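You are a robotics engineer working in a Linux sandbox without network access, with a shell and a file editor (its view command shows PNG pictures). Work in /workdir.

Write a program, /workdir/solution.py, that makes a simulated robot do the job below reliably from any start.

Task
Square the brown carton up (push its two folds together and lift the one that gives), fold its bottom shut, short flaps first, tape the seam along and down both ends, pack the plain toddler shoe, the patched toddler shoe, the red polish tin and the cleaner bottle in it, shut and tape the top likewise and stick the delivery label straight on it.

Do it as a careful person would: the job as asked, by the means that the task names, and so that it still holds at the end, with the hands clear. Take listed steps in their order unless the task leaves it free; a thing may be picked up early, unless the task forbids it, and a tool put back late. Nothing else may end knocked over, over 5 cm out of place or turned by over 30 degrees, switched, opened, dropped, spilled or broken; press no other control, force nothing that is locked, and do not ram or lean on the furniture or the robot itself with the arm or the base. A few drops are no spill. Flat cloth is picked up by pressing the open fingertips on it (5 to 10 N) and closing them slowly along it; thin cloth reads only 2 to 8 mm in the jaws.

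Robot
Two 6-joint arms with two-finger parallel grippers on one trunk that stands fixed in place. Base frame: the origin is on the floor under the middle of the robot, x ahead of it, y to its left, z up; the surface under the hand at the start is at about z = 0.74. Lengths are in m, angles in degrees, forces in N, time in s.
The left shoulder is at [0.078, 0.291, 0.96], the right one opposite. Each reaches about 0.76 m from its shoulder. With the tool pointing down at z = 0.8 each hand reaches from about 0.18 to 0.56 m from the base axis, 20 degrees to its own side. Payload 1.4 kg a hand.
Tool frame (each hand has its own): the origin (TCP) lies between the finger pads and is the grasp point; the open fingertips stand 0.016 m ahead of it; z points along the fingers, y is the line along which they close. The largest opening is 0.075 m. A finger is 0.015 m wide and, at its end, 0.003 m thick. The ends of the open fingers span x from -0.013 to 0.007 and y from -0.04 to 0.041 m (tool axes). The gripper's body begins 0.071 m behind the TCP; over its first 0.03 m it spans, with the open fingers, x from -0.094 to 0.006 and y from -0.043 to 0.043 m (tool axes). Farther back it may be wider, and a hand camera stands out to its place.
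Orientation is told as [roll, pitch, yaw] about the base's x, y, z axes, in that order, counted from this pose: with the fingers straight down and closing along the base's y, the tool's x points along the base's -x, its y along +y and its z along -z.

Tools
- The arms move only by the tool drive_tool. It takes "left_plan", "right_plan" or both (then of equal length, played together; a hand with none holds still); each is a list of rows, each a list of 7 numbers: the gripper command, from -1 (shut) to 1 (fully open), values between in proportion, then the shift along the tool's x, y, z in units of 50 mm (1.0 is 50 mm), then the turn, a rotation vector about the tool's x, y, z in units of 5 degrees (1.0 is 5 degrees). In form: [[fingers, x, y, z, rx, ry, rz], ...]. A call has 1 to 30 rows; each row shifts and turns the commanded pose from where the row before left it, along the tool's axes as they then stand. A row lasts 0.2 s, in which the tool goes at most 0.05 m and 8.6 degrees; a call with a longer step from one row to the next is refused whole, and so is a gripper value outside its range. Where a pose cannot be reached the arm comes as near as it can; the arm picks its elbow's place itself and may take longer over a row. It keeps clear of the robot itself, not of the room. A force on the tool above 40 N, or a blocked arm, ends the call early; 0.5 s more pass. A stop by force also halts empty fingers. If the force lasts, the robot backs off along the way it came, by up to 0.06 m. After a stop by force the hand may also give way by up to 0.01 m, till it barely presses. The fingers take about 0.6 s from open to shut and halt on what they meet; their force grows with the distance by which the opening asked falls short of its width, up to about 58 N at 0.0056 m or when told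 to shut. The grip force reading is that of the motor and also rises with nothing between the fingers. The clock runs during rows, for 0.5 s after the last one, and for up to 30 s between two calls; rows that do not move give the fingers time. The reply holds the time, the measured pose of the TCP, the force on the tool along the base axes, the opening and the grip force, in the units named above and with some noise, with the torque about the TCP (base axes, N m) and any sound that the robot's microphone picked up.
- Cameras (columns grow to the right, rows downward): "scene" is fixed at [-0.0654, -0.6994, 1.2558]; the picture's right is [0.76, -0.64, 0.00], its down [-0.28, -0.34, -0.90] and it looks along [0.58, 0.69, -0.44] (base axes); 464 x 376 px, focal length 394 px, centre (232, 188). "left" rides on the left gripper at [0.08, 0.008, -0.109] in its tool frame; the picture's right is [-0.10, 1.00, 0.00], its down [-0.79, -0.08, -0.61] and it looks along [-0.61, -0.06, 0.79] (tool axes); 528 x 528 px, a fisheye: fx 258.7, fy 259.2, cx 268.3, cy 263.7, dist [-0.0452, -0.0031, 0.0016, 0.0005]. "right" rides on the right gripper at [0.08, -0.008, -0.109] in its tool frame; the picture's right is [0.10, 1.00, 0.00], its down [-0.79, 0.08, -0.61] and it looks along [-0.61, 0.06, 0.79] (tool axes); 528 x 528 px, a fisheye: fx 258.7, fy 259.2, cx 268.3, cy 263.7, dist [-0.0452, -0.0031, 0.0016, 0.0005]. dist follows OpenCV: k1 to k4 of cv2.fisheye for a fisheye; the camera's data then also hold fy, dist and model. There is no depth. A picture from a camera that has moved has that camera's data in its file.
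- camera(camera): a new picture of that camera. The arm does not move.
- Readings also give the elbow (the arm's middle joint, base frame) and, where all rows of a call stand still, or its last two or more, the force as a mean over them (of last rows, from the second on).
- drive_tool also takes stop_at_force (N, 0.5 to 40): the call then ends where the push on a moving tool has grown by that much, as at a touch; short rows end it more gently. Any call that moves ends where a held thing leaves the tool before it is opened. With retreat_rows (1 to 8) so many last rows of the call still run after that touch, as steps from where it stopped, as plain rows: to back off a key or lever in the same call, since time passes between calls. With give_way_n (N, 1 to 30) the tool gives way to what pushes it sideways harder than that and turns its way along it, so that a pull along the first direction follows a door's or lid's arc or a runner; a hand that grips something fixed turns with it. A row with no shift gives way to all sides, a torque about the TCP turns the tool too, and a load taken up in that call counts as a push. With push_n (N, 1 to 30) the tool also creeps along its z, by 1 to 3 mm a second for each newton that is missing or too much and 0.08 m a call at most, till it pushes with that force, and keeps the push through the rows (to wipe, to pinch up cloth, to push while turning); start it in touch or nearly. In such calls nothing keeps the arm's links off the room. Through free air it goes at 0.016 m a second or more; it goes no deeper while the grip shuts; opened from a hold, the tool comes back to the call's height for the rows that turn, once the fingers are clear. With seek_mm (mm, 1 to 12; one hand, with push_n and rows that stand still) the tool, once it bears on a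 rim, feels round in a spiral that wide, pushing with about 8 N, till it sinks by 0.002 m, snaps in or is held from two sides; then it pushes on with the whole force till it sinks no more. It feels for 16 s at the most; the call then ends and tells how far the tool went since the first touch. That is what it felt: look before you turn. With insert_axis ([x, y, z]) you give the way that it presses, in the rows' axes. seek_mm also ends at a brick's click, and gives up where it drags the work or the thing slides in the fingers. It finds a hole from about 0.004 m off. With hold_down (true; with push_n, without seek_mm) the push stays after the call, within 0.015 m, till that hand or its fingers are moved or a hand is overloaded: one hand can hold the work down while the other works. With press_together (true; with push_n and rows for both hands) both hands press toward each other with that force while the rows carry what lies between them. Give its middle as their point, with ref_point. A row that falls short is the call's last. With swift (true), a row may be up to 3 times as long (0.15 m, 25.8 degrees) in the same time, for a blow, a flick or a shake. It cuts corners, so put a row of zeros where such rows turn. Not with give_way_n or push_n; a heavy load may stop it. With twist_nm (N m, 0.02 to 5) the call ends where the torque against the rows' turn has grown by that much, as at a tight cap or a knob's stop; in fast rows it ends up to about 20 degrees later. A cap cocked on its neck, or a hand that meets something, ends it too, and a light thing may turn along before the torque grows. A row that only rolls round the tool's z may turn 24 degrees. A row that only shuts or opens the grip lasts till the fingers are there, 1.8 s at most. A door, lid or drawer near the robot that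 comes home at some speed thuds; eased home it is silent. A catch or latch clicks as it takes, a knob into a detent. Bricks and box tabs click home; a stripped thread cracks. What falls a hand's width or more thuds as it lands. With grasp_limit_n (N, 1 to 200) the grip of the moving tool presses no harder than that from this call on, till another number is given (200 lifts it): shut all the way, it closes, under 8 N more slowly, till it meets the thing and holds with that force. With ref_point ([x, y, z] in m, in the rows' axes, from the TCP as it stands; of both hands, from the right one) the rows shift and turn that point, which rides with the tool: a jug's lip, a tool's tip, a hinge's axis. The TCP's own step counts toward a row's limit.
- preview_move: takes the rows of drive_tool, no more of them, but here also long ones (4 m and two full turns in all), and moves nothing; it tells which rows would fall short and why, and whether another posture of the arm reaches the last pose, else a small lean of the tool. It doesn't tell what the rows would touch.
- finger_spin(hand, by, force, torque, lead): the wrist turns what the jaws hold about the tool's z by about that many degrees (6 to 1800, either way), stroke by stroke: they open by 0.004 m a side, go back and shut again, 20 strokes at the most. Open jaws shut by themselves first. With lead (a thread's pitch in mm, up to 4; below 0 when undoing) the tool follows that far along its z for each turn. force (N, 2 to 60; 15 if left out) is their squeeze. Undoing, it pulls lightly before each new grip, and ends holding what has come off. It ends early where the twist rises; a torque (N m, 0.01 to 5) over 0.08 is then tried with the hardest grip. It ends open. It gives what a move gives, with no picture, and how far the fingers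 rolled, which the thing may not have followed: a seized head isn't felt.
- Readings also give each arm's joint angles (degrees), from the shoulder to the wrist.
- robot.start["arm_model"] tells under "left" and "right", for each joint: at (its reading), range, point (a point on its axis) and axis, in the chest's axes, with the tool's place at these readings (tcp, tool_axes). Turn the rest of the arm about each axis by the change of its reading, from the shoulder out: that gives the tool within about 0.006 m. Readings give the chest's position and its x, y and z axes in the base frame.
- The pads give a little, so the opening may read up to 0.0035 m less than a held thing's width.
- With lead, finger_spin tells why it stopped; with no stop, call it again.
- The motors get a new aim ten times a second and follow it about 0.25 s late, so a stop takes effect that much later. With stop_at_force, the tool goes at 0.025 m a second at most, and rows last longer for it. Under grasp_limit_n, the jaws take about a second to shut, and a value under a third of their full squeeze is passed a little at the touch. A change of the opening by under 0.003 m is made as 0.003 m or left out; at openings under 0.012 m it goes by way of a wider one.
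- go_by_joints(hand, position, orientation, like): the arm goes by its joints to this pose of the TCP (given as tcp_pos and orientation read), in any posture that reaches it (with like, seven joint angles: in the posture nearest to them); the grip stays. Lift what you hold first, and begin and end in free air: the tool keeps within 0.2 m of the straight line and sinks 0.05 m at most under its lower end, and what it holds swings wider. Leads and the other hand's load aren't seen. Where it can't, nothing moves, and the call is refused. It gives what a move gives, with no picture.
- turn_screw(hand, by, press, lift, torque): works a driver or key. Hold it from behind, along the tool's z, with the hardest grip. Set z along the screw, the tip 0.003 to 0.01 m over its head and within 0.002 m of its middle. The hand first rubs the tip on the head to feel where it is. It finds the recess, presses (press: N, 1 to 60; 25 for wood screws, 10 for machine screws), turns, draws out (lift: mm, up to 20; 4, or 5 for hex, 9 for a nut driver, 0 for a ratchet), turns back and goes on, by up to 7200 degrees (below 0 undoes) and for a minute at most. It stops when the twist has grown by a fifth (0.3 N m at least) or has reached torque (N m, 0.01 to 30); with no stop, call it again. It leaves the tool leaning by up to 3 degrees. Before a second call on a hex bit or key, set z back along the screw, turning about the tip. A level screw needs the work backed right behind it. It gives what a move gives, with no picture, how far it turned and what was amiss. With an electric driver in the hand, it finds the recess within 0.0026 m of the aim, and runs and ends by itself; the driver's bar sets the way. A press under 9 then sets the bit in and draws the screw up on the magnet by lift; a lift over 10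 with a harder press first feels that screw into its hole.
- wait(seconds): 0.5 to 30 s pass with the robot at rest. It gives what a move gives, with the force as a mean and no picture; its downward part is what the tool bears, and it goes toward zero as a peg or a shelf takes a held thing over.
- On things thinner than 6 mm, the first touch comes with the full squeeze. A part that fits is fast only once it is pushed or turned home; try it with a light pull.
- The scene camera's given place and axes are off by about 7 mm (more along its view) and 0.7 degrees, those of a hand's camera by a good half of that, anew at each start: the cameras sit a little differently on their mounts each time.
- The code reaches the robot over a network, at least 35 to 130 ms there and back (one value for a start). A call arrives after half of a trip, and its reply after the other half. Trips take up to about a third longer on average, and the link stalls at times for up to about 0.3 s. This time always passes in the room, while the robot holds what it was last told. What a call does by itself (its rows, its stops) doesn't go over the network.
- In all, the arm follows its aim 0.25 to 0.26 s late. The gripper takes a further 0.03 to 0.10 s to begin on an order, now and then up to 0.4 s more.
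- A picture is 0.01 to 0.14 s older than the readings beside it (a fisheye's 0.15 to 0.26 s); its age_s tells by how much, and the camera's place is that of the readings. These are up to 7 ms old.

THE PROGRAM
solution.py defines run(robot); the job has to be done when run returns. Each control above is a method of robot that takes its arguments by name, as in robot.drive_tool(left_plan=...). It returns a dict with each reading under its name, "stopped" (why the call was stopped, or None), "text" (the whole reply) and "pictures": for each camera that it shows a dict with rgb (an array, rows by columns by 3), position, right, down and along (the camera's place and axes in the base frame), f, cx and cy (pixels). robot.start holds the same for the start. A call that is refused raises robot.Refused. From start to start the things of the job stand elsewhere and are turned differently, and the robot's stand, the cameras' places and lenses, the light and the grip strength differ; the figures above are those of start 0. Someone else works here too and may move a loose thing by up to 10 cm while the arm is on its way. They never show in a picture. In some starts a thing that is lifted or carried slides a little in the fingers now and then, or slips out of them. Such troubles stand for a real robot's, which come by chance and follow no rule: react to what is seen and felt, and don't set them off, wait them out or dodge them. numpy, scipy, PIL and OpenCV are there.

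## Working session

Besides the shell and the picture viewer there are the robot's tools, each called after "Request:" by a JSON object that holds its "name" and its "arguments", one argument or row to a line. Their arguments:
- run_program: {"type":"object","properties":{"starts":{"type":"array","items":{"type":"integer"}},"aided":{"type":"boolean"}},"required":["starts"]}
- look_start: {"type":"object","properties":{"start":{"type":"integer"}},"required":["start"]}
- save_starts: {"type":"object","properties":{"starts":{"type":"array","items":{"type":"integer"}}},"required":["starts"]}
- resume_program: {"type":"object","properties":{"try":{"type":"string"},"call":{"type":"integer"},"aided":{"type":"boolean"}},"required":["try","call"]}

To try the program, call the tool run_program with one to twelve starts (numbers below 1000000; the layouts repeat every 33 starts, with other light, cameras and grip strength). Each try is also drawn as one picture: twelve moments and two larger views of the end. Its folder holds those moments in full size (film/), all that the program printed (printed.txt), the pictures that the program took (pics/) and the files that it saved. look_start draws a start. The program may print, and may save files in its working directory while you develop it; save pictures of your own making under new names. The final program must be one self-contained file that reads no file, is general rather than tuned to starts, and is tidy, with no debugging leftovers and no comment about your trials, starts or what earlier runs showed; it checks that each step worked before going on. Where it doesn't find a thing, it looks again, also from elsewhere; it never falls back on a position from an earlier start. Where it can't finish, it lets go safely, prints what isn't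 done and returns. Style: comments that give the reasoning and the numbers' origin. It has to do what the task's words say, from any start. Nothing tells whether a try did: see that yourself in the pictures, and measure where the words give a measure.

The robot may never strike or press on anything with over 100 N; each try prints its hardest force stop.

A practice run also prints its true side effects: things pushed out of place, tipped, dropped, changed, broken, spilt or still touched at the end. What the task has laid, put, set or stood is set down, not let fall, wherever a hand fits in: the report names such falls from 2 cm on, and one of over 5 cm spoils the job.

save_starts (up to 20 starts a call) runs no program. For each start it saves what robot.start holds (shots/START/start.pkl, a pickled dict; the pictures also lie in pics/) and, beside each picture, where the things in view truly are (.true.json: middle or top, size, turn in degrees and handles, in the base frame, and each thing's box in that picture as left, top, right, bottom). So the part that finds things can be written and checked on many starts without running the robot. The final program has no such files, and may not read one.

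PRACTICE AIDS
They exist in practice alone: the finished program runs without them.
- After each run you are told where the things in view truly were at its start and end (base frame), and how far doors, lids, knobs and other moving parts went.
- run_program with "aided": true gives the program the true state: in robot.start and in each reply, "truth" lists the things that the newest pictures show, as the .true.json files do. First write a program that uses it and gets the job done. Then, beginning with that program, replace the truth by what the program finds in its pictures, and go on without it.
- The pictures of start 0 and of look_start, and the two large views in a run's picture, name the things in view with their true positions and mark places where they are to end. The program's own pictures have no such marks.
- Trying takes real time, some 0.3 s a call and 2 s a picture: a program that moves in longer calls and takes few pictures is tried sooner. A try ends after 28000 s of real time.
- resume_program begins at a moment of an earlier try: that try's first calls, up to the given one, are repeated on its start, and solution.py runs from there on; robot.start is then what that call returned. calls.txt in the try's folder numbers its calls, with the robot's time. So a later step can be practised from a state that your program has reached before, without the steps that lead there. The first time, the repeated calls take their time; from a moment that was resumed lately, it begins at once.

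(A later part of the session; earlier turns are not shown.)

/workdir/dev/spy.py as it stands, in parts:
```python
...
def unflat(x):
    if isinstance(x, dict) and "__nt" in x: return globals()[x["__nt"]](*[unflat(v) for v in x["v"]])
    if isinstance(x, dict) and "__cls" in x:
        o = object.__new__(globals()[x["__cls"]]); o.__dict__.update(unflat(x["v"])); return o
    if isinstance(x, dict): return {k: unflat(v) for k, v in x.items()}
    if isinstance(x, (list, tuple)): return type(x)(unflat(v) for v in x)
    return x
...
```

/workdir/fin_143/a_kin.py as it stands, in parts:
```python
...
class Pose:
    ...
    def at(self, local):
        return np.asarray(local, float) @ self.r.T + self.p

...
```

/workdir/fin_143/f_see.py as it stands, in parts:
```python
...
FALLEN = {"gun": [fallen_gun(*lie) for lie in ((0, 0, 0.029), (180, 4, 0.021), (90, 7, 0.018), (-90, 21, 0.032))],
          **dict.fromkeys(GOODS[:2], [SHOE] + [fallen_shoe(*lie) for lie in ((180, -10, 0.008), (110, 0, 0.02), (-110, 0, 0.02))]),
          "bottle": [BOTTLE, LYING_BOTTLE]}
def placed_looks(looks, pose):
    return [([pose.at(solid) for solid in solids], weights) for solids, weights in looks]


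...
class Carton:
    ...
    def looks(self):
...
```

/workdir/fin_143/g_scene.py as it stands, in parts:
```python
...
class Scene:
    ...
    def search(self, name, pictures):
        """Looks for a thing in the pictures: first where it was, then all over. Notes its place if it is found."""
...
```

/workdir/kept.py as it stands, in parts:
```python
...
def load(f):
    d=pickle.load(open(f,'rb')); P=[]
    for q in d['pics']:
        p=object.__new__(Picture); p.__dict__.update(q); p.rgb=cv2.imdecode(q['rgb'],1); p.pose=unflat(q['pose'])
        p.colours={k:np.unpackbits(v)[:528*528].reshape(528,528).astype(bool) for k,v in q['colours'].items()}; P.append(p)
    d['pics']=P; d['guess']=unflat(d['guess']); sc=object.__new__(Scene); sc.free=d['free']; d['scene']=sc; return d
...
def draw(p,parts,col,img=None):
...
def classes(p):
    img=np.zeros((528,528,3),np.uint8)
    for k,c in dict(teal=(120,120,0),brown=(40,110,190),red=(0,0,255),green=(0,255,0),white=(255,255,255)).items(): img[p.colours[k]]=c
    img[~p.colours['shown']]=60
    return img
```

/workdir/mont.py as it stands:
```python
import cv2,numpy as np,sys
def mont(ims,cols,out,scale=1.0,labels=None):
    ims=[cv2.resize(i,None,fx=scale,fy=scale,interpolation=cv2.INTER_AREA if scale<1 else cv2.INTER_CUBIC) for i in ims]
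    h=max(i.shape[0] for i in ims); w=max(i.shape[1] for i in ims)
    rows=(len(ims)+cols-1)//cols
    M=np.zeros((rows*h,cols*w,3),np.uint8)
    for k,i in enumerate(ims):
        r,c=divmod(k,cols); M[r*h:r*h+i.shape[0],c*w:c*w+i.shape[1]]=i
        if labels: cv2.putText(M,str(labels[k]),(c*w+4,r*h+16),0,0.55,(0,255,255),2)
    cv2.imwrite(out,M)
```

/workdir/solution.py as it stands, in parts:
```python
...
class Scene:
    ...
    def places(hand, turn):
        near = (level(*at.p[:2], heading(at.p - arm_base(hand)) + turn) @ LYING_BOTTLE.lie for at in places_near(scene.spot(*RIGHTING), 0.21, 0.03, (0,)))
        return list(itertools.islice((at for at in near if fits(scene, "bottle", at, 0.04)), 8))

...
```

```bash
cd /workdir && sed -n 1,125p fin/f_see.py; cat kept.py; cat t_shoe2.py
```

```text
def sort_colours(picture, table, arms):
    """Gives the picture its map of colours, told from the table's own tint; the robot's arms count as none.

    From the table's tint, greys lie at (0.33, 0), card at (0.52, -0.28), red at (1.2, -0.05) and the
    bottle's cap at (-0.3, -0.55); the limits lie between these.
    """
    u, v = np.moveaxis(tints(picture) - table, -1, 0)
    light = cv2.GaussianBlur(picture.rgb[..., 1].astype(np.float32), (0, 0), 0.7)
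    hidden = np.zeros(u.shape, np.uint8)
    away = np.linalg.norm(arms[:, :3] - picture.pose.p, axis=1)
    ahead = (picture.pose.local(arms[:, :3])[:, 2] > 0.2 * away) & (away > 2 * arms[:, 3])
    for at, size in zip(picture.pixels(arms[ahead, :3]), (arms[ahead, 3] + 0.005) / away[ahead] * picture.f[0]):
        cv2.circle(hidden, tuple(at.astype(int).tolist()), int(1.1 * size), 1, -1)
    lit = picture.rgb.max(axis=-1) > 20
    teal = lit & (u < 0.17) & (abs(v + 0.02) < 0.13)
    red = lit & (u > 0.65) & (v > 0.06 - 0.3 * u)
    brown = lit & (u > 0.36) & (v < -0.17) & ~red
    green = lit & (u < 0.12) & (v < -0.22)
    bare = np.median(light[teal]) if teal.any() else 100
    grey = (abs(u - 0.33) < 0.14) & (abs(v) < 0.17)
    white = grey & (light > 1.35 * bare) & (hidden == 0)
    dark = (light < 1.1 * bare) & (light > 8) & (hidden == 0)
    # Scuffed paint lies on the line from the table's tint toward (0.33, -0.1).
    paint = ndimage.binary_opening(lit & (u < 0.25) & (abs(v + 0.3 * np.maximum(u, 0)) < 0.06) & (hidden == 0), np.ones((3, 3)))
    picture.colours = {"teal": teal, "paint": paint, "red": red, "brown": brown, "green": green, "white": white, "paper": white,
                       "grey": lit & grey, "dark": dark, "rest": lit & ~red, "shown": (hidden == 0) & (light > 8)}


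def blank_out(picture, block, half):
    """Takes the colours off the pixels that look at a box."""
    rays = picture.rays(np.stack(np.indices(picture.rgb.shape[:2])[::-1], axis=-1)) @ block.r + 1e-9
    near, far = np.sort([(side * half - block.local(picture.pose.p)) / rays for side in (1, -1)], axis=0)
    past = np.maximum(near.max(axis=-1), 0) > far.min(axis=-1)
    picture.colours = {name: colour & past for name, colour in picture.colours.items()}


# The room's walls are brown and white, too: these colours tell of the carton and the label only where the table is behind.
ONLY_OVER_TABLE = {"brown", "paper", "grey"}


class View:
    """One place of a picture as a pinhole camera would see it, so that straight edges are straight."""

    HALF = 110  # pixels

    def __init__(self, picture, centre, radius, table):
        ray = centre - picture.pose.p
        self.picture, self.pose = picture, Pose(picture.pose.p, tool_axes(ray, picture.pose.r[:, 0]))
        self.f = self.HALF / math.tan(math.asin(min(radius / np.linalg.norm(ray), 0.88)))
        across = (np.arange(2 * self.HALF + 1) - self.HALF) / self.f
        x, y = np.meshgrid(across, across)
        rays = np.stack([x, y, np.ones_like(x)], axis=-1) @ self.pose.r.T
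        self.at = picture.pixels(self.pose.p + rays).astype(np.float32)
        self.over_table = table(self.pose.p + rays * (TABLE_Z - self.pose.p[2]) / np.minimum(rays[..., 2:], -1e-3))
        self.maps = {}

    def worth(self, weights):
        """What each pixel tells for a part whose colours count by these weights."""
        if weights not in self.maps:
            self.maps[weights] = sum(weight * (self.over_table if name in ONLY_OVER_TABLE else 1) * cv2.remap(
                self.picture.colours[name].astype(np.float32), self.at[..., 0], self.at[..., 1], cv2.INTER_LINEAR)
                for name, weight in weights).astype(np.float32)
        return self.maps[weights]

    def outline(self, solids):
        mask = np.zeros(self.at.shape[:2], np.uint8)
        for corners in solids:
            q = self.pose.local(corners)
            at = np.clip(q[:, :2] / np.maximum(q[:, 2:], 0.01) * self.f + self.HALF, -3000, 3000)
            cv2.fillConvexPoly(mask, cv2.convexHull(np.round(16 * at).astype(np.int32)), 1, shift=4)
        return mask

    def score(self, parts, hiding=False):
        """With `hiding`, the first part is the whole outline, and of the others the nearer ones hide the farther."""
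        total, covered = 0.0, np.uint8(0)
        if hiding:
            parts = sorted(parts[1:], key=lambda part: np.linalg.norm(part[0][0].mean(axis=0) - self.pose.p))
        for solids, weights in parts:
            mask = self.outline(solids) & ~covered
            covered = covered | mask if hiding else covered
            total += cv2.mean(self.worth(weights), mask)[0] * cv2.countNonZero(mask)
        return total


def climb(score, start, steps, halvings):
    """Compass search: it copes with a score that counts whole pixels."""
    x, best, steps = np.array(start, float), score(start), np.array(steps, float)
    for _ in range(halvings):
        for _ in range(12):
            before = x
            for move in np.diag(steps)[steps > 0]:
                for sign in (1, -1):
                    value = score(x + sign * move)
                    if value > best:
                        x, best = x + sign * move, value
                        break
            if before is x:
                break
            value = score(2 * x - before)
            if value > best:
                x, best = 2 * x - before, value
        steps /= 2
    return x, best


def cuboid(xs, ys, zs):
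    return np.array(list(itertools.product(xs, ys, zs)), float)


def drum(x, y, radius, zs):
    return np.array([(x + radius * cs(a)[0], y + radius * cs(a)[1], z) for a in range(0, 360, 20) for z in zs])


def mirrored(points):
    return np.array([(x, side * y, z) for x, y, z in points for side in (1, -1)])


def level(x, y, turn):
    return Pose((x, y, TABLE_Z), rot_z(turn))


def counts(**weights):
    return tuple(weights.items())
# kept.py: load fits saved by keep(); draw overlays
import glob,pickle,sys,os
from mont import mont
src=''.join(open(f).read() for f in sorted(glob.glob('/workdir/fin/[a-z]_*.py')))
spy=open('/workdir/dev/spy.py').read().replace('open("log.txt", "w")','open("/dev/null","w")')
exec(src+spy); DRY=True
def load(f):
    d=pickle.load(open(f,'rb')); P=[]
    for q in d['pics']:
        p=object.__new__(Picture); p.__dict__.update(q); p.rgb=cv2.imdecode(q['rgb'],1); p.pose=unflat(q['pose'])
        p.colours={k:np.unpackbits(v)[:528*528].reshape(528,528).astype(bool) for k,v in q['colours'].items()}; P.append(p)
    d['pics']=P; d['guess']=unflat(d['guess']); sc=object.__new__(Scene); sc.free=d['free']; d['scene']=sc; return d
def true_carton(d):
    T=d['truth']; g=d['guess']
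    if 'brown carton' not in T: return None
    th=next((T[n]['now'] for n in('left wall','right wall') if n in T),None)
    if th is None and 'back wall' in T: th=180-T['back wall']['now']
    f=T['brown carton']; c=np.array(f['centre'][:2])
    if 'back wall' in T: mid=(c+T['back wall']['centre'][:2])/2
    else: return None
    return vec(*mid, f['yaw']+180*round((g.place[2]-f['yaw'])/180), 90-th)
def draw(p,parts,col,img=None):
    img=p.rgb[...,::-1].copy() if img is None else img
    for solids,_ in parts:
        for s in solids:
            try: h=spatial.ConvexHull(s,qhull_options='QJ')
            except Exception: continue
            E={tuple(sorted(e)) for t in h.simplices for e in itertools.combinations(t,2)} if len(s)>8 else [(i,j) for i in range(len(s)) for j in range(i) if bin(i^j).count('1')==1]
            for i,j in E: cv2.polylines(img,[np.round(16*p.pixels(np.linspace(s[i],s[j],8))).astype(np.int32)],False,col,1,cv2.LINE_AA,4)
    return img
def classes(p):
    img=np.zeros((528,528,3),np.uint8)
    for k,c in dict(teal=(120,120,0),brown=(40,110,190),red=(0,0,255),green=(0,255,0),white=(255,255,255)).items(): img[p.colours[k]]=c
    img[~p.colours['shown']]=60
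    return img
from kept import *
import time
import kept; kept.log=print
kept.compare=lambda n,x: np.round(x,3) if x is not None else None
run=sorted(glob.glob('runs/'+sys.argv[1]+'*'))[0]; S=pickle.load(open(run+'/states.pkl','rb'))
for f in sorted(glob.glob(run+'/fit_*shoe*')):
    n=int(f.split('fit_')[1].split('_')[0]); d=load(f)
    if 'packed' in f or len(d['pics'])<int(sys.argv[2]): continue
    scene=unflat(pickle.loads(zlib.decompress(S[max(k for k in S if k<=n)][2]))); name=d['name']; T=d['truth'].get(name.replace(' ',' toddler '))
    scene.places[name]=d['guess']; scene.dropped.add(name); t=time.time()
    print(f[5:],len(d['pics']),T and (T['centre'],T['yaw'],T.get('tilt')),end=''); scene.search(name,d['pics']); print('   %.1fs'%(time.time()-t))
```

```bash
cd /workdir && sed -n 1,164p fin/g_scene.py; ls runs/143_start218 runs/143_start214 | head -60
```

```text
# Views for the first look round: the place looked at (x, y), from how far, how steeply down, swung by how much off
# the line from the shoulder, and rolled by how much. They cover the table, and differ enough in every joint to
# tell the arms' errors apart.
SURVEY = {"left": [(0.35, 0.25, 0.34, 85, 25, -40), (0.5, 0.15, 0.28, 85, 50, -40), (0.6, 0.05, 0.34, 40, 50, 0),
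                   (0.45, -0.1, 0.4, 40, 50, -40), (0.4, 0.1, 0.4, 40, -25, -40), (0.35, 0.1, 0.28, 85, -50, 0),
                   (0.55, -0.1, 0.34, 60, -50, 40), (0.55, 0.2, 0.34, 60, -50, 40), (0.56, 0.3, 0.3, 60, 25, 0)],
          "right": [(0.6, -0.05, 0.34, 40, 50, 0), (0.4, -0.55, 0.34, 40, 50, 0), (0.6, -0.55, 0.4, 40, 25, -40),
                    (0.5, -0.5, 0.28, 85, 50, -40), (0.35, -0.5, 0.4, 60, 25, 40), (0.45, -0.15, 0.28, 72, -25, 0),
                    (0.6, -0.35, 0.4, 40, -50, 40), (0.45, -0.4, 0.4, 40, -25, -40)]}
CELL = 0.005  # of the table's map


def view_pose(hand, target, distance, down, swing, roll=0.0):
    """The hand's pose whose camera has the target 14 degrees above its picture's middle, clear of the fingers."""
    out = rot_z(swing) @ unit((target - arm_base(hand)) * vec(1, 1, 0))
    ray = out * cs(down)[0] - UP * cs(down)[1]
    c, s = cs(down - 14 + 37.6)  # the camera looks 37.6 degrees off the fingers' line
    r = rot(ray, roll) @ tool_axes(out * c - UP * s, -out * s - UP * c)
    return Pose(target - distance * ray - r @ vec(0.08, 0.008 * SIDE[hand], -0.109), r)


def wall_at(y):
    return Pose((0.5, y + 0.5, 1)), vec(2, 0.5, 1)


class Scene:
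    """What the hands' cameras have found out about the table and the things on it."""

    def __init__(self, rig):
        self.rig, self.places, self.tint = rig, {}, {}
        self.shapes, self.dropped = dict(THINGS), set()  # how each thing lies, and which have fallen unseen
        self.carton = None  # once it is squared
        self.outcomes = []  # how else it may be if the present step fails
        self.free = np.ones(table_grid(CELL).shape[:2], bool)  # table without clutter
        self.edge, self.back = 0.0, MAP_X[1]  # the table's near edge, and the foot of the instruction card
        self.ends = MAP_Y  # the table's right and left end
        self.held = {h: None for h in HANDS}  # a thing's name and the grip on it
        self.home = self.rest = None  # where the gun was found, and where it lies meanwhile
        self.room = None  # that the work on the carton takes, as balls
        self.jammed = False  # whether a long flap has barred the short ones
        self.untaped = False  # whether the long flaps are down, but not yet taped
        self.hold = None  # where the carton was when the left hand took hold of them

    def spot(self, x, y, turn, from_edge, from_end=0.0):
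        """A work place. With no turn given it points at the left shoulder."""
        x, y = max(x, self.edge + from_edge), max(y, self.ends[0] + from_end)
        return level(x, y, heading(arm_base("left") - vec(x, y, 0)) if turn is None else turn)

    def on_table(self, points):
        cells = np.round((points[..., :2] - (MAP_X[0], MAP_Y[0])) / CELL).astype(int)
        inside = np.clip(cells, 0, np.array(self.free.shape) - 1)
        return self.free[inside[..., 0], inside[..., 1]] & np.all(cells == inside, axis=-1)

    def survey(self):
        rig, shots, arms = self.rig, [], []
        rig.blocks["unseen things"] = (Pose((0.5, 0, TABLE_Z)), vec(1, 1, 0.095))
        rig.blocks["wall"] = wall_at(0.41)  # it can be no nearer than the robot's stand lets it
        rig.blocks["unseen back"] = (Pose((0.9, 0, TABLE_Z)), vec(0.22, 1, 0.4))

        def shoot(hand):
            picture = rig.picture(hand)
            shots.append((hand, rig.joints(hand), picture))
            arms.append(np.vstack([rig.balls(h) for h in HANDS]))

        for h in HANDS:
            shoot(h)
        rig.park(*HANDS)
        for h in HANDS:
            for x, y, *how in SURVEY[h]:
                with contextlib.suppress(Trouble):  # one view less does no harm
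                    rig.travel(h, view_pose(h, vec(x, y, TABLE_Z), *how))
                    shoot(h)
            rig.park(h)
        self.tint = {h: table_tint([picture for hand, _, picture in shots if hand == h]) for h in HANDS}
        rig.arms = calibrate(shots, {h: rig.arms[h].mount for h in HANDS}, self.tint)
        pictures = [picture for _, _, picture in shots]
        for (h, _, picture), balls in zip(shots, arms):
            sort_colours(picture, self.tint[h], balls)
        self.map_table(pictures)
        del rig.blocks["unseen things"], rig.blocks["unseen back"]

    def map_table(self, pictures):
        """The table is where any picture shows its paint; what else stands on it is clutter to keep clear of."""
        grid, blocks = table_grid(CELL), self.rig.blocks
        x, y = grid[..., 0], grid[..., 1]
        bare = np.any([picture.sample(picture.colours["paint"].astype(np.uint8), grid)
                       * (np.linalg.norm(grid - picture.pose.p, axis=-1) < 0.75) for picture in pictures], axis=0)
        bare = ndimage.binary_opening(ndimage.binary_closing(bare, np.ones((4, 4))), np.ones((3, 3)))
        columns = np.flatnonzero(bare.sum(axis=0) > 15)
        self.edge, self.ends = np.median(x[bare[:, columns].argmax(axis=0), 0]), y[0, columns[[0, -1]]]
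        self.free = (x >= self.edge) & (x <= x[bare.sum(axis=1) > 30].max()) & (y >= self.ends[0]) & (y <= self.ends[1])
        clutter = self.free & ~bare
        blocks["wall"] = wall_at(max(self.ends[1] + 0.045, 0.41))  # it stands 6 cm from the table's left end

        def find(*names):
            for name in names:
                for block, half in bulk_blocks(THINGS[name], self.locate(name, "left" if names[0] == "label" else "right", pictures)):
                    # A thing also hides the table beside it, the more the higher it is.
                    clutter[np.all(abs(block.local(grid)[..., :2]) < half[:2] + 0.012 + 2 * half[2], axis=-1)] = False

        # The instruction card is the one wide thing behind the carton. It leans back by 30 degrees.
        find("gun", "carton")
        wide = ndimage.binary_opening(clutter & (abs(y + 0.17) < 0.3) & (x > self.edge + 0.3), np.ones((4, 30)))
        if wide.any():
            self.back = x[wide].min()
            low, high = np.percentile(y[wide & (x < self.back + 0.08)], (0, 100))
            foot = Pose((self.back, (low + high) / 2, TABLE_Z), rot(vec(0, 1, 0), 29))
            blocks["instructions"] = (foot @ Pose((0.1, 0, 0.1)), vec(0.1, (high - low) / 2, 0.23))
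            self.free &= (x < self.back) | (y < low) | (y > high)
            log("   card", self.back.round(3), round(low, 2), round(high, 2))
        find("label", *GOODS)
        # The patch is a tan cap on the toe.
        shoes, toe = [self.places[name] for name in GOODS[:2]], cuboid((0.054, 0.06, 0.066), (-0.006, 0, 0.006), (0.018,))
        shoes.sort(key=lambda at: sum(p.sample(np.float32(p.colours["brown"]), level(*at).at(toe)[None]).sum() for p in pictures))
        for name, place in zip(GOODS, shoes):
            self.put(name, place)
        pieces, count = ndimage.label(ndimage.binary_opening(clutter & self.free, np.ones((7, 7))))
        for n in range(1, count + 1):
            middle, size, turn = cv2.minAreaRect(grid[pieces == n][:, :2].astype(np.float32))
            blocks[f"clutter {n}"] = (level(*middle, turn), vec(size[0] / 2 + 0.005, size[1] / 2 + 0.005, 0.11))
            log("   clutter", np.round(middle, 2), np.round(size, 2))
        self.free &= ~ndimage.binary_dilation(pieces > 0, iterations=2)
        log("   edge", self.edge.round(3), "ends", self.ends)

    def look(self, hand):
        picture = self.rig.picture(hand)
        sort_colours(picture, self.tint[hand], np.vstack([self.rig.balls(h) for h in HANDS]))
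        return picture

    def views(self, hand, target, distance, down):
        """Pictures of a place, one after the other, each from a new side."""
        rig, used = self.rig, []
        options = itertools.product((1, 1.2, 1.45, 1.7, 2.1), (0, -12, 12, -24, -34), (0, 25, -25, 50, -50))
        for farther, steeper, swing in sorted(options, key=lambda o: 60 * o[0] + abs(o[1]) + 0.4 * abs(o[2])):
            pose = view_pose(hand, target, distance * farther, down + steeper, swing)
            if margin(hand, pose) < 5 or any(np.linalg.norm(pose.p - p) < 0.1 for p in used):
                continue
            balls = rig.balls(hand, pose)
            if min(rig.room(balls), gap_between(balls, rig.balls(OTHER[hand]))) > 0.03:
                used.append(pose.p)
                try:
                    rig.travel(hand, pose)
                except Trouble:
                    continue
                yield self.look(hand)

    def put(self, name, place, shape=None):
        self.places[name], self.shapes[name] = vec(place[0], place[1], wrap(place[2])), shape or THINGS[name]
        for i, block in enumerate(bulk_blocks(THINGS[name], self.at(name))):
            self.rig.blocks[f"{name} {i}"] = block

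    def at(self, name):
        return level(*self.places[name]) @ self.shapes[name].lie

    def upright(self, name):
        return self.shapes[name].lie.r[2, 2] > 0.9

    def remove(self, name):
        """The thing has left the table, or is about to."""
        self.rig.blocks = {key: block for key, block in self.rig.blocks.items() if not key.startswith(name)}

    def search(self, name, pictures):
runs/143_start214:
calls.txt
film
film.png
fit_062_gun.pkl
fit_067_gun.pkl
fit_080_carton.pkl
fit_091_carton.pkl
fit_1005_gun.pkl
fit_102_carton.pkl
fit_140_carton.pkl
fit_156_carton.pkl
fit_187_carton.pkl
fit_203_carton.pkl
fit_242_carton.pkl
fit_245_gun.pkl
fit_250_gun.pkl
fit_258_held_gun.pkl
fit_310_carton.pkl
fit_326_carton.pkl
fit_342_carton.pkl
fit_346_plain_shoe.pkl
fit_351_plain_shoe.pkl
fit_367_carton.pkl
fit_370_plain_shoe.pkl
fit_375_plain_shoe.pkl
fit_387_packed_plain_shoe.pkl
fit_391_patched_shoe.pkl
fit_396_patched_shoe.pkl
fit_412_carton.pkl
fit_415_patched_shoe.pkl
fit_420_patched_shoe.pkl
fit_432_packed_patched_shoe.pkl
fit_436_tin.pkl
fit_441_tin.pkl
fit_457_carton.pkl
fit_460_tin.pkl
fit_465_tin.pkl
fit_477_packed_tin.pkl
fit_481_bottle.pkl
fit_486_bottle.pkl
fit_502_carton.pkl
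fit_505_bottle.pkl
fit_510_bottle.pkl
fit_529_carton.pkl
fit_535_bottle.pkl
fit_538_bottle.pkl
fit_543_bottle.pkl
fit_556_carton.pkl
fit_561_bottle.pkl
fit_566_bottle.pkl
fit_581_bottle.pkl
fit_584_bottle.pkl
fit_589_bottle.pkl
fit_605_carton.pkl
fit_608_bottle.pkl
fit_613_bottle.pkl
fit_626_packed_bottle.pkl
fit_642_carton.pkl
fit_656_carton.pkl
```

```bash
cd /workdir && grep -n "^def fit" -A32 fin/f_see.py; ls runs/143_start218/fit_3[3-8]*gun* runs/143_start214/fit_[78]*gun*; grep -n "def right_gun" -B2 -A60 fin/*.py | cut -c1-220 | head -150; cat t_fall.py
```

```text
268:def fit(pictures, model, guess, steps, table, leeway=0.03, most=3, halvings=6, hiding=False):
269-    """Moves a model till it covers its colours best, in the pictures that show the place best.
270-
271-    Returns its numbers and how well they agree: 1 where all of its outline has the right colour.
272-    """
273-    corners = np.vstack(model(guess)[0][0])
274-    centre = (corners.min(axis=0) + corners.max(axis=0)) / 2
275-    radius = max(np.linalg.norm(solid - centre, axis=1).max() for solids, _ in model(guess) for solid in solids) + leeway
276-
277-    def shows(picture):
278-        at = picture.pixels(np.vstack([corners, centre]))
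279-        inside = np.linalg.norm(at - picture.c, axis=1) < 250
280-        column, row = np.clip(at.astype(int), 0, np.array(picture.rgb.shape[:2]) - 1).T
281-        ray = centre - picture.pose.p
282-        return np.mean(inside & picture.colours["shown"][row, column]) ** 2 * -ray[2] / (ray @ ray)
283-
284-    views = [View(picture, centre, radius, table) for picture in sorted(pictures, key=shows)[-most:] if shows(picture) > 0.1]
285-    if not views:
286-        return np.array(guess, float), 0.0
287-    areas = []  # what can't be told does not count against the model, up to half of it
288-    for view in views:
289-        solids, weights = model(guess)[0]
290-        mask, told = view.outline(solids), view.worth(counts(shown=1)) * (view.over_table if ONLY_OVER_TABLE & dict(weights).keys() else 1)
291-        areas.append(max(cv2.countNonZero(mask), 1) * max(0.5, cv2.mean(told, mask)[0]))
292-
293-    def score(x):
294-        parts = model(x)
295-        return np.mean([view.score(parts, hiding) / area for view, area in zip(views, areas)])
296-
297-    return climb(score, guess, steps, halvings)
298-
299-
300-def spots(pictures, colour, height, size):
runs/143_start214/fit_729_gun.pkl
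runs/143_start214/fit_734_gun.pkl
runs/143_start214/fit_762_gun.pkl
runs/143_start214/fit_773_gun.pkl
runs/143_start214/fit_776_gun.pkl
runs/143_start214/fit_781_gun.pkl
runs/143_start214/fit_799_gun.pkl
runs/143_start214/fit_818_gun.pkl
runs/143_start214/fit_821_gun.pkl
runs/143_start214/fit_826_gun.pkl
runs/143_start214/fit_877_gun.pkl
runs/143_start214/fit_882_gun.pkl
runs/143_start214/fit_890_held_gun.pkl
runs/143_start218/fit_340_gun.pkl
runs/143_start218/fit_359_gun.pkl
runs/143_start218/fit_369_gun.pkl
runs/143_start218/fit_372_gun.pkl
runs/143_start218/fit_377_gun.pkl
fin/i_carton.py-171-
fin/i_carton.py-172-
fin/i_carton.py:173:def right_gun(scene):
fin/i_carton.py-174-    """After a fall: finds the gun, and gets it back on to its plate and into reach."""
fin/i_carton.py-175-    for _ in range(8):
fin/i_carton.py-176-        at = scene.known("gun", "right")
fin/i_carton.py-177-        mend = drag_gun if gun_ease(scene, at) < 0.4 else topple_gun if edgewise(at) else turn_gun_over if at.r[2, 2] < 0 else None
fin/i_carton.py-178-        if mend is None:
fin/i_carton.py-179-            return
fin/i_carton.py-180-        scene.rig.park("left")
fin/i_carton.py-181-        try:
fin/i_carton.py-182-            mend(scene, at)
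fin/i_carton.py-183-        finally:
fin/i_carton.py-184-            scene.dropped.add("gun")
fin/i_carton.py-185-    raise Trouble("the gun does not get back on to its plate")
fin/i_carton.py-186-
fin/i_carton.py-187-
fin/i_carton.py-188-def put_gun_down(scene):
fin/i_carton.py-189-    if scene.held["right"]:
fin/i_carton.py-190-        set_down(scene, "right", scene.rest)
fin/i_carton.py-191-    with contextlib.suppress(Trouble):  # if it has fallen, the arms had better know where it lies
fin/i_carton.py-192-        scene.known("gun", "right")
fin/i_carton.py-193-
fin/i_carton.py-194-
fin/i_carton.py-195-def put_gun_aside(scene):
fin/i_carton.py-196-    """The gun has to be out of the carton's room, and to lie so that the hand can take it for taping."""
fin/i_carton.py-197-    def suits(at, slack):
fin/i_carton.py-198-        return (grip_ease(scene, "right", "gun", at, GUN_WORK) > 0.6 + 15 * slack and not in_the_way("gun", at, scene.room, 0.012 + slack)
fin/i_carton.py-199-                and fits(scene, "gun", at, 0.008 + slack))
fin/i_carton.py-200-
fin/i_carton.py-201-    if scene.home is None:
fin/i_carton.py-202-        scene.room = work_room(scene)
fin/i_carton.py-203-        scene.home = scene.rest = scene.at("gun")
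fin/i_carton.py-204-    put_gun_down(scene)
fin/i_carton.py-205-    right_gun(scene)
fin/i_carton.py-206-    if not suits(scene.at("gun"), 0):
fin/i_carton.py-207-        places = (at for slack in (0.014, 0.005) for at in places_near(level(*GUN_REST), 0.18, 0.02, range(-30, 31, 10)) if suits(at, slack))
fin/i_carton.py-208-        carry(scene, "right", "gun", list(itertools.islice(places, 10)))
fin/i_carton.py-209-    scene.rest = scene.at("gun")
fin/i_carton.py-210-
fin/i_carton.py-211-
fin/i_carton.py-212-def put_goods_aside(scene):
fin/i_carton.py-213-    scene.rig.park("right")
fin/i_carton.py-214-    for name in GOODS:
fin/i_carton.py-215-        at = scene.known(name, "left")
fin/i_carton.py-216-        if in_the_way(name, at, scene.room, 0.012):
fin/i_carton.py-217-            turns = range(-90, 91, 30) if "shoe" in name else (0,)
fin/i_carton.py-218-            places = (to for to in places_near(level(*scene.places[name]), 0.4, 0.025, turns) if math.dist(to.p[:2], arm_base("left")[:2]) < 0.56
fin/i_carton.py-219-                      and fits(scene, name, to, 0.03) and not in_the_way(name, to, scene.room, 0.025))
fin/i_carton.py-220-            bring(scene, name, list(itertools.islice(places, 40)))
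fin/i_carton.py-221-    scene.rig.park(*HANDS)
fin/i_carton.py-222-
fin/i_carton.py-223-
fin/i_carton.py-224-def slide_flat(scene):
fin/i_carton.py-225-    """Drags the flat carton to its place under both hands' fingertips; only the pads' corners have any friction."""
fin/i_carton.py-226-    rig, to = scene.rig, scene.spot(*SQUARING)
fin/i_carton.py-227-    for leans in ((33, 25, 40, 48), (33, 25, 40, 48), (25, 33, 40, 48), (20, 28, 40, 48)):  # from about 45 on, the pads lift off
fin/i_carton.py-228-        flat = scene.locate("carton", "right")
fin/i_carton.py-229-        if np.linalg.norm(flat.p - to.p) < 0.015 and abs(heading(to.r.T @ flat.r[:, 0])) < 5:
fin/i_carton.py-230-            return
fin/i_carton.py-231-        way = sliding(flat, to)
fin/i_carton.py-232-
fin/i_carton.py-233-        def finger(h, at, up=0.0, push=vec(0, 0, 0), how=None):
exec(open('kept.py').read())
import time
class R: blocks={}
def true_box_(d): return (.42,-.11)
def prep(d):
    P=d['pics']; t=table_tint(P)
    for p in P:
        shown=p.colours['shown']; sort_colours(p,t,np.array([[5,5,5,0.01]])); p.colours['shown']=shown
        for k in ('white','paper','dark','paint'): p.colours[k]&=shown
    sc=d['scene']; sc.rig=R(); sc.rig.blocks={'carton':(Pose(vec(*true_box_(d),.8)),vec(.15,.15,.1)),'tin':(Pose((.45,.2,.75)),vec(.3,.2,.1))}; sc.places={}; sc.shapes=dict(THINGS); sc.dropped={'gun'}
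    return sc,P
log=print
imgs=[]
for f in sys.argv[1:]:
    d=load(f); sc,P=prep(d); SPY=type('S',(),dict(now=d['truth']))()
    T=d['truth'].get('red tape gun'); print(f,len(P),T and {k:T[k] for k in T if k in('centre','yaw','tilt','handles','size')})
    t0=time.time(); ALL=FALLEN['gun']; res=[]
    for sh in ALL:
        FALLEN['gun']=[sh]; sc.dropped={'gun'}; sc.places={}; sc.search('gun',P)
    FALLEN['gun']=ALL; sc.dropped={'gun'}; sc.places={}; log=lambda *a:None; t0=time.time(); ok=sc.search('gun',P); log=print; print(ok,'%.1fs'%(time.time()-t0))
    for p in P[:2]:
        img=draw(p,placed_looks(sc.shapes['gun'].looks[:1],sc.at('gun')),(0,255,255)) if ok else p.rgb[...,::-1].copy()
        imgs.append(img)
n=4; imgs+=[np.zeros_like(imgs[0])]*(-len(imgs)%n)
cv2.imwrite('v/m1.png',cv2.resize(np.vstack([np.hstack(imgs[i:i+n]) for i in range(0,len(imgs),n)]),None,fx=.85,fy=.85,interpolation=cv2.INTER_AREA))
```

```bash
cd /workdir && cat > t_gun3.py <<'E'
# t_gun3.py fitfile...: every lie of the fallen gun on saved pictures
from kept import *
import kept, time
kept.log=print
kept.compare=lambda n,x: np.round(x,3) if x is not None else None
imgs=[]
for f in sys.argv[1:]:
    run=os.path.dirname(f); S=pickle.load(open(run+'/states.pkl','rb')); n=int(f.split('fit_')[1].split('_')[0]); d=load(f)
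    def fresh():
        scene=unflat(pickle.loads(zlib.decompress(S[max(k for k in S if k<=n)][2]))); scene.places['gun']=d['guess']; scene.dropped.add('gun'); return scene
    T=d['truth'].get('red tape gun'); print(f,len(d['pics']),T and (T['centre'],T['yaw'],T.get('tilt')))
    ALL=kept.FALLEN['gun']
    for sh in ALL:
        kept.FALLEN['gun']=[sh]; fresh().search('gun',d['pics'])
    kept.FALLEN['gun']=ALL; sc=fresh(); ok=sc.search('gun',d['pics'])
    for p in d['pics'][:2]:
        imgs+= [draw(p,placed_looks(sc.shapes['gun'].looks[:1],sc.at('gun')),(0,255,255)), classes(p)]
n=4; imgs+=[np.zeros_like(imgs[0])]*(-len(imgs)%n)
cv2.imwrite('v/m1.png',cv2.resize(np.vstack([np.hstack(imgs[i:i+n]) for i in range(0,len(imgs),n)]),None,fx=.85,fy=.85,interpolation=cv2.INTER_AREA))
E
python3 t_gun3.py runs/143_start218/fit_340_gun.pkl runs/143_start214/fit_799_gun.pkl
```

```text
runs/143_start218/fit_340_gun.pkl 2 ([0.508, -0.716, 0.769], 19.0, 0)
   search gun [ 0.413 -0.767 18.75 ] q0.86 
   search gun [ 0.42  -0.781  3.75 ] q0.28 [ 0.1  0.  -1. ]
   search gun [  0.456  -0.804 257.5  ] q0.00 [0.1 1.  0. ]
   search gun [  0.447  -0.804 327.5  ] q1.36 [ 0.4 -0.9  0. ]
   search gun [  0.447  -0.804 327.5  ] q1.36 [ 0.4 -0.9  0. ]
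runs/143_start214/fit_799_gun.pkl 2 ([0.391, -0.617, 0.769], 26.0, 0)
   search gun [ 0.319 -0.671 26.25 ] q0.86 
   search gun [ 0.684 -0.726 37.5  ] q0.00 [ 0.1  0.  -1. ]
   search gun [ 0.705 -0.742 55.   ] q0.00 [0.1 1.  0. ]
   search gun [  0.559  -0.72  332.188] q1.05 [ 0.4 -0.9  0. ]
   search gun [  0.559  -0.72  332.188] q1.05 [ 0.4 -0.9  0. ]
```

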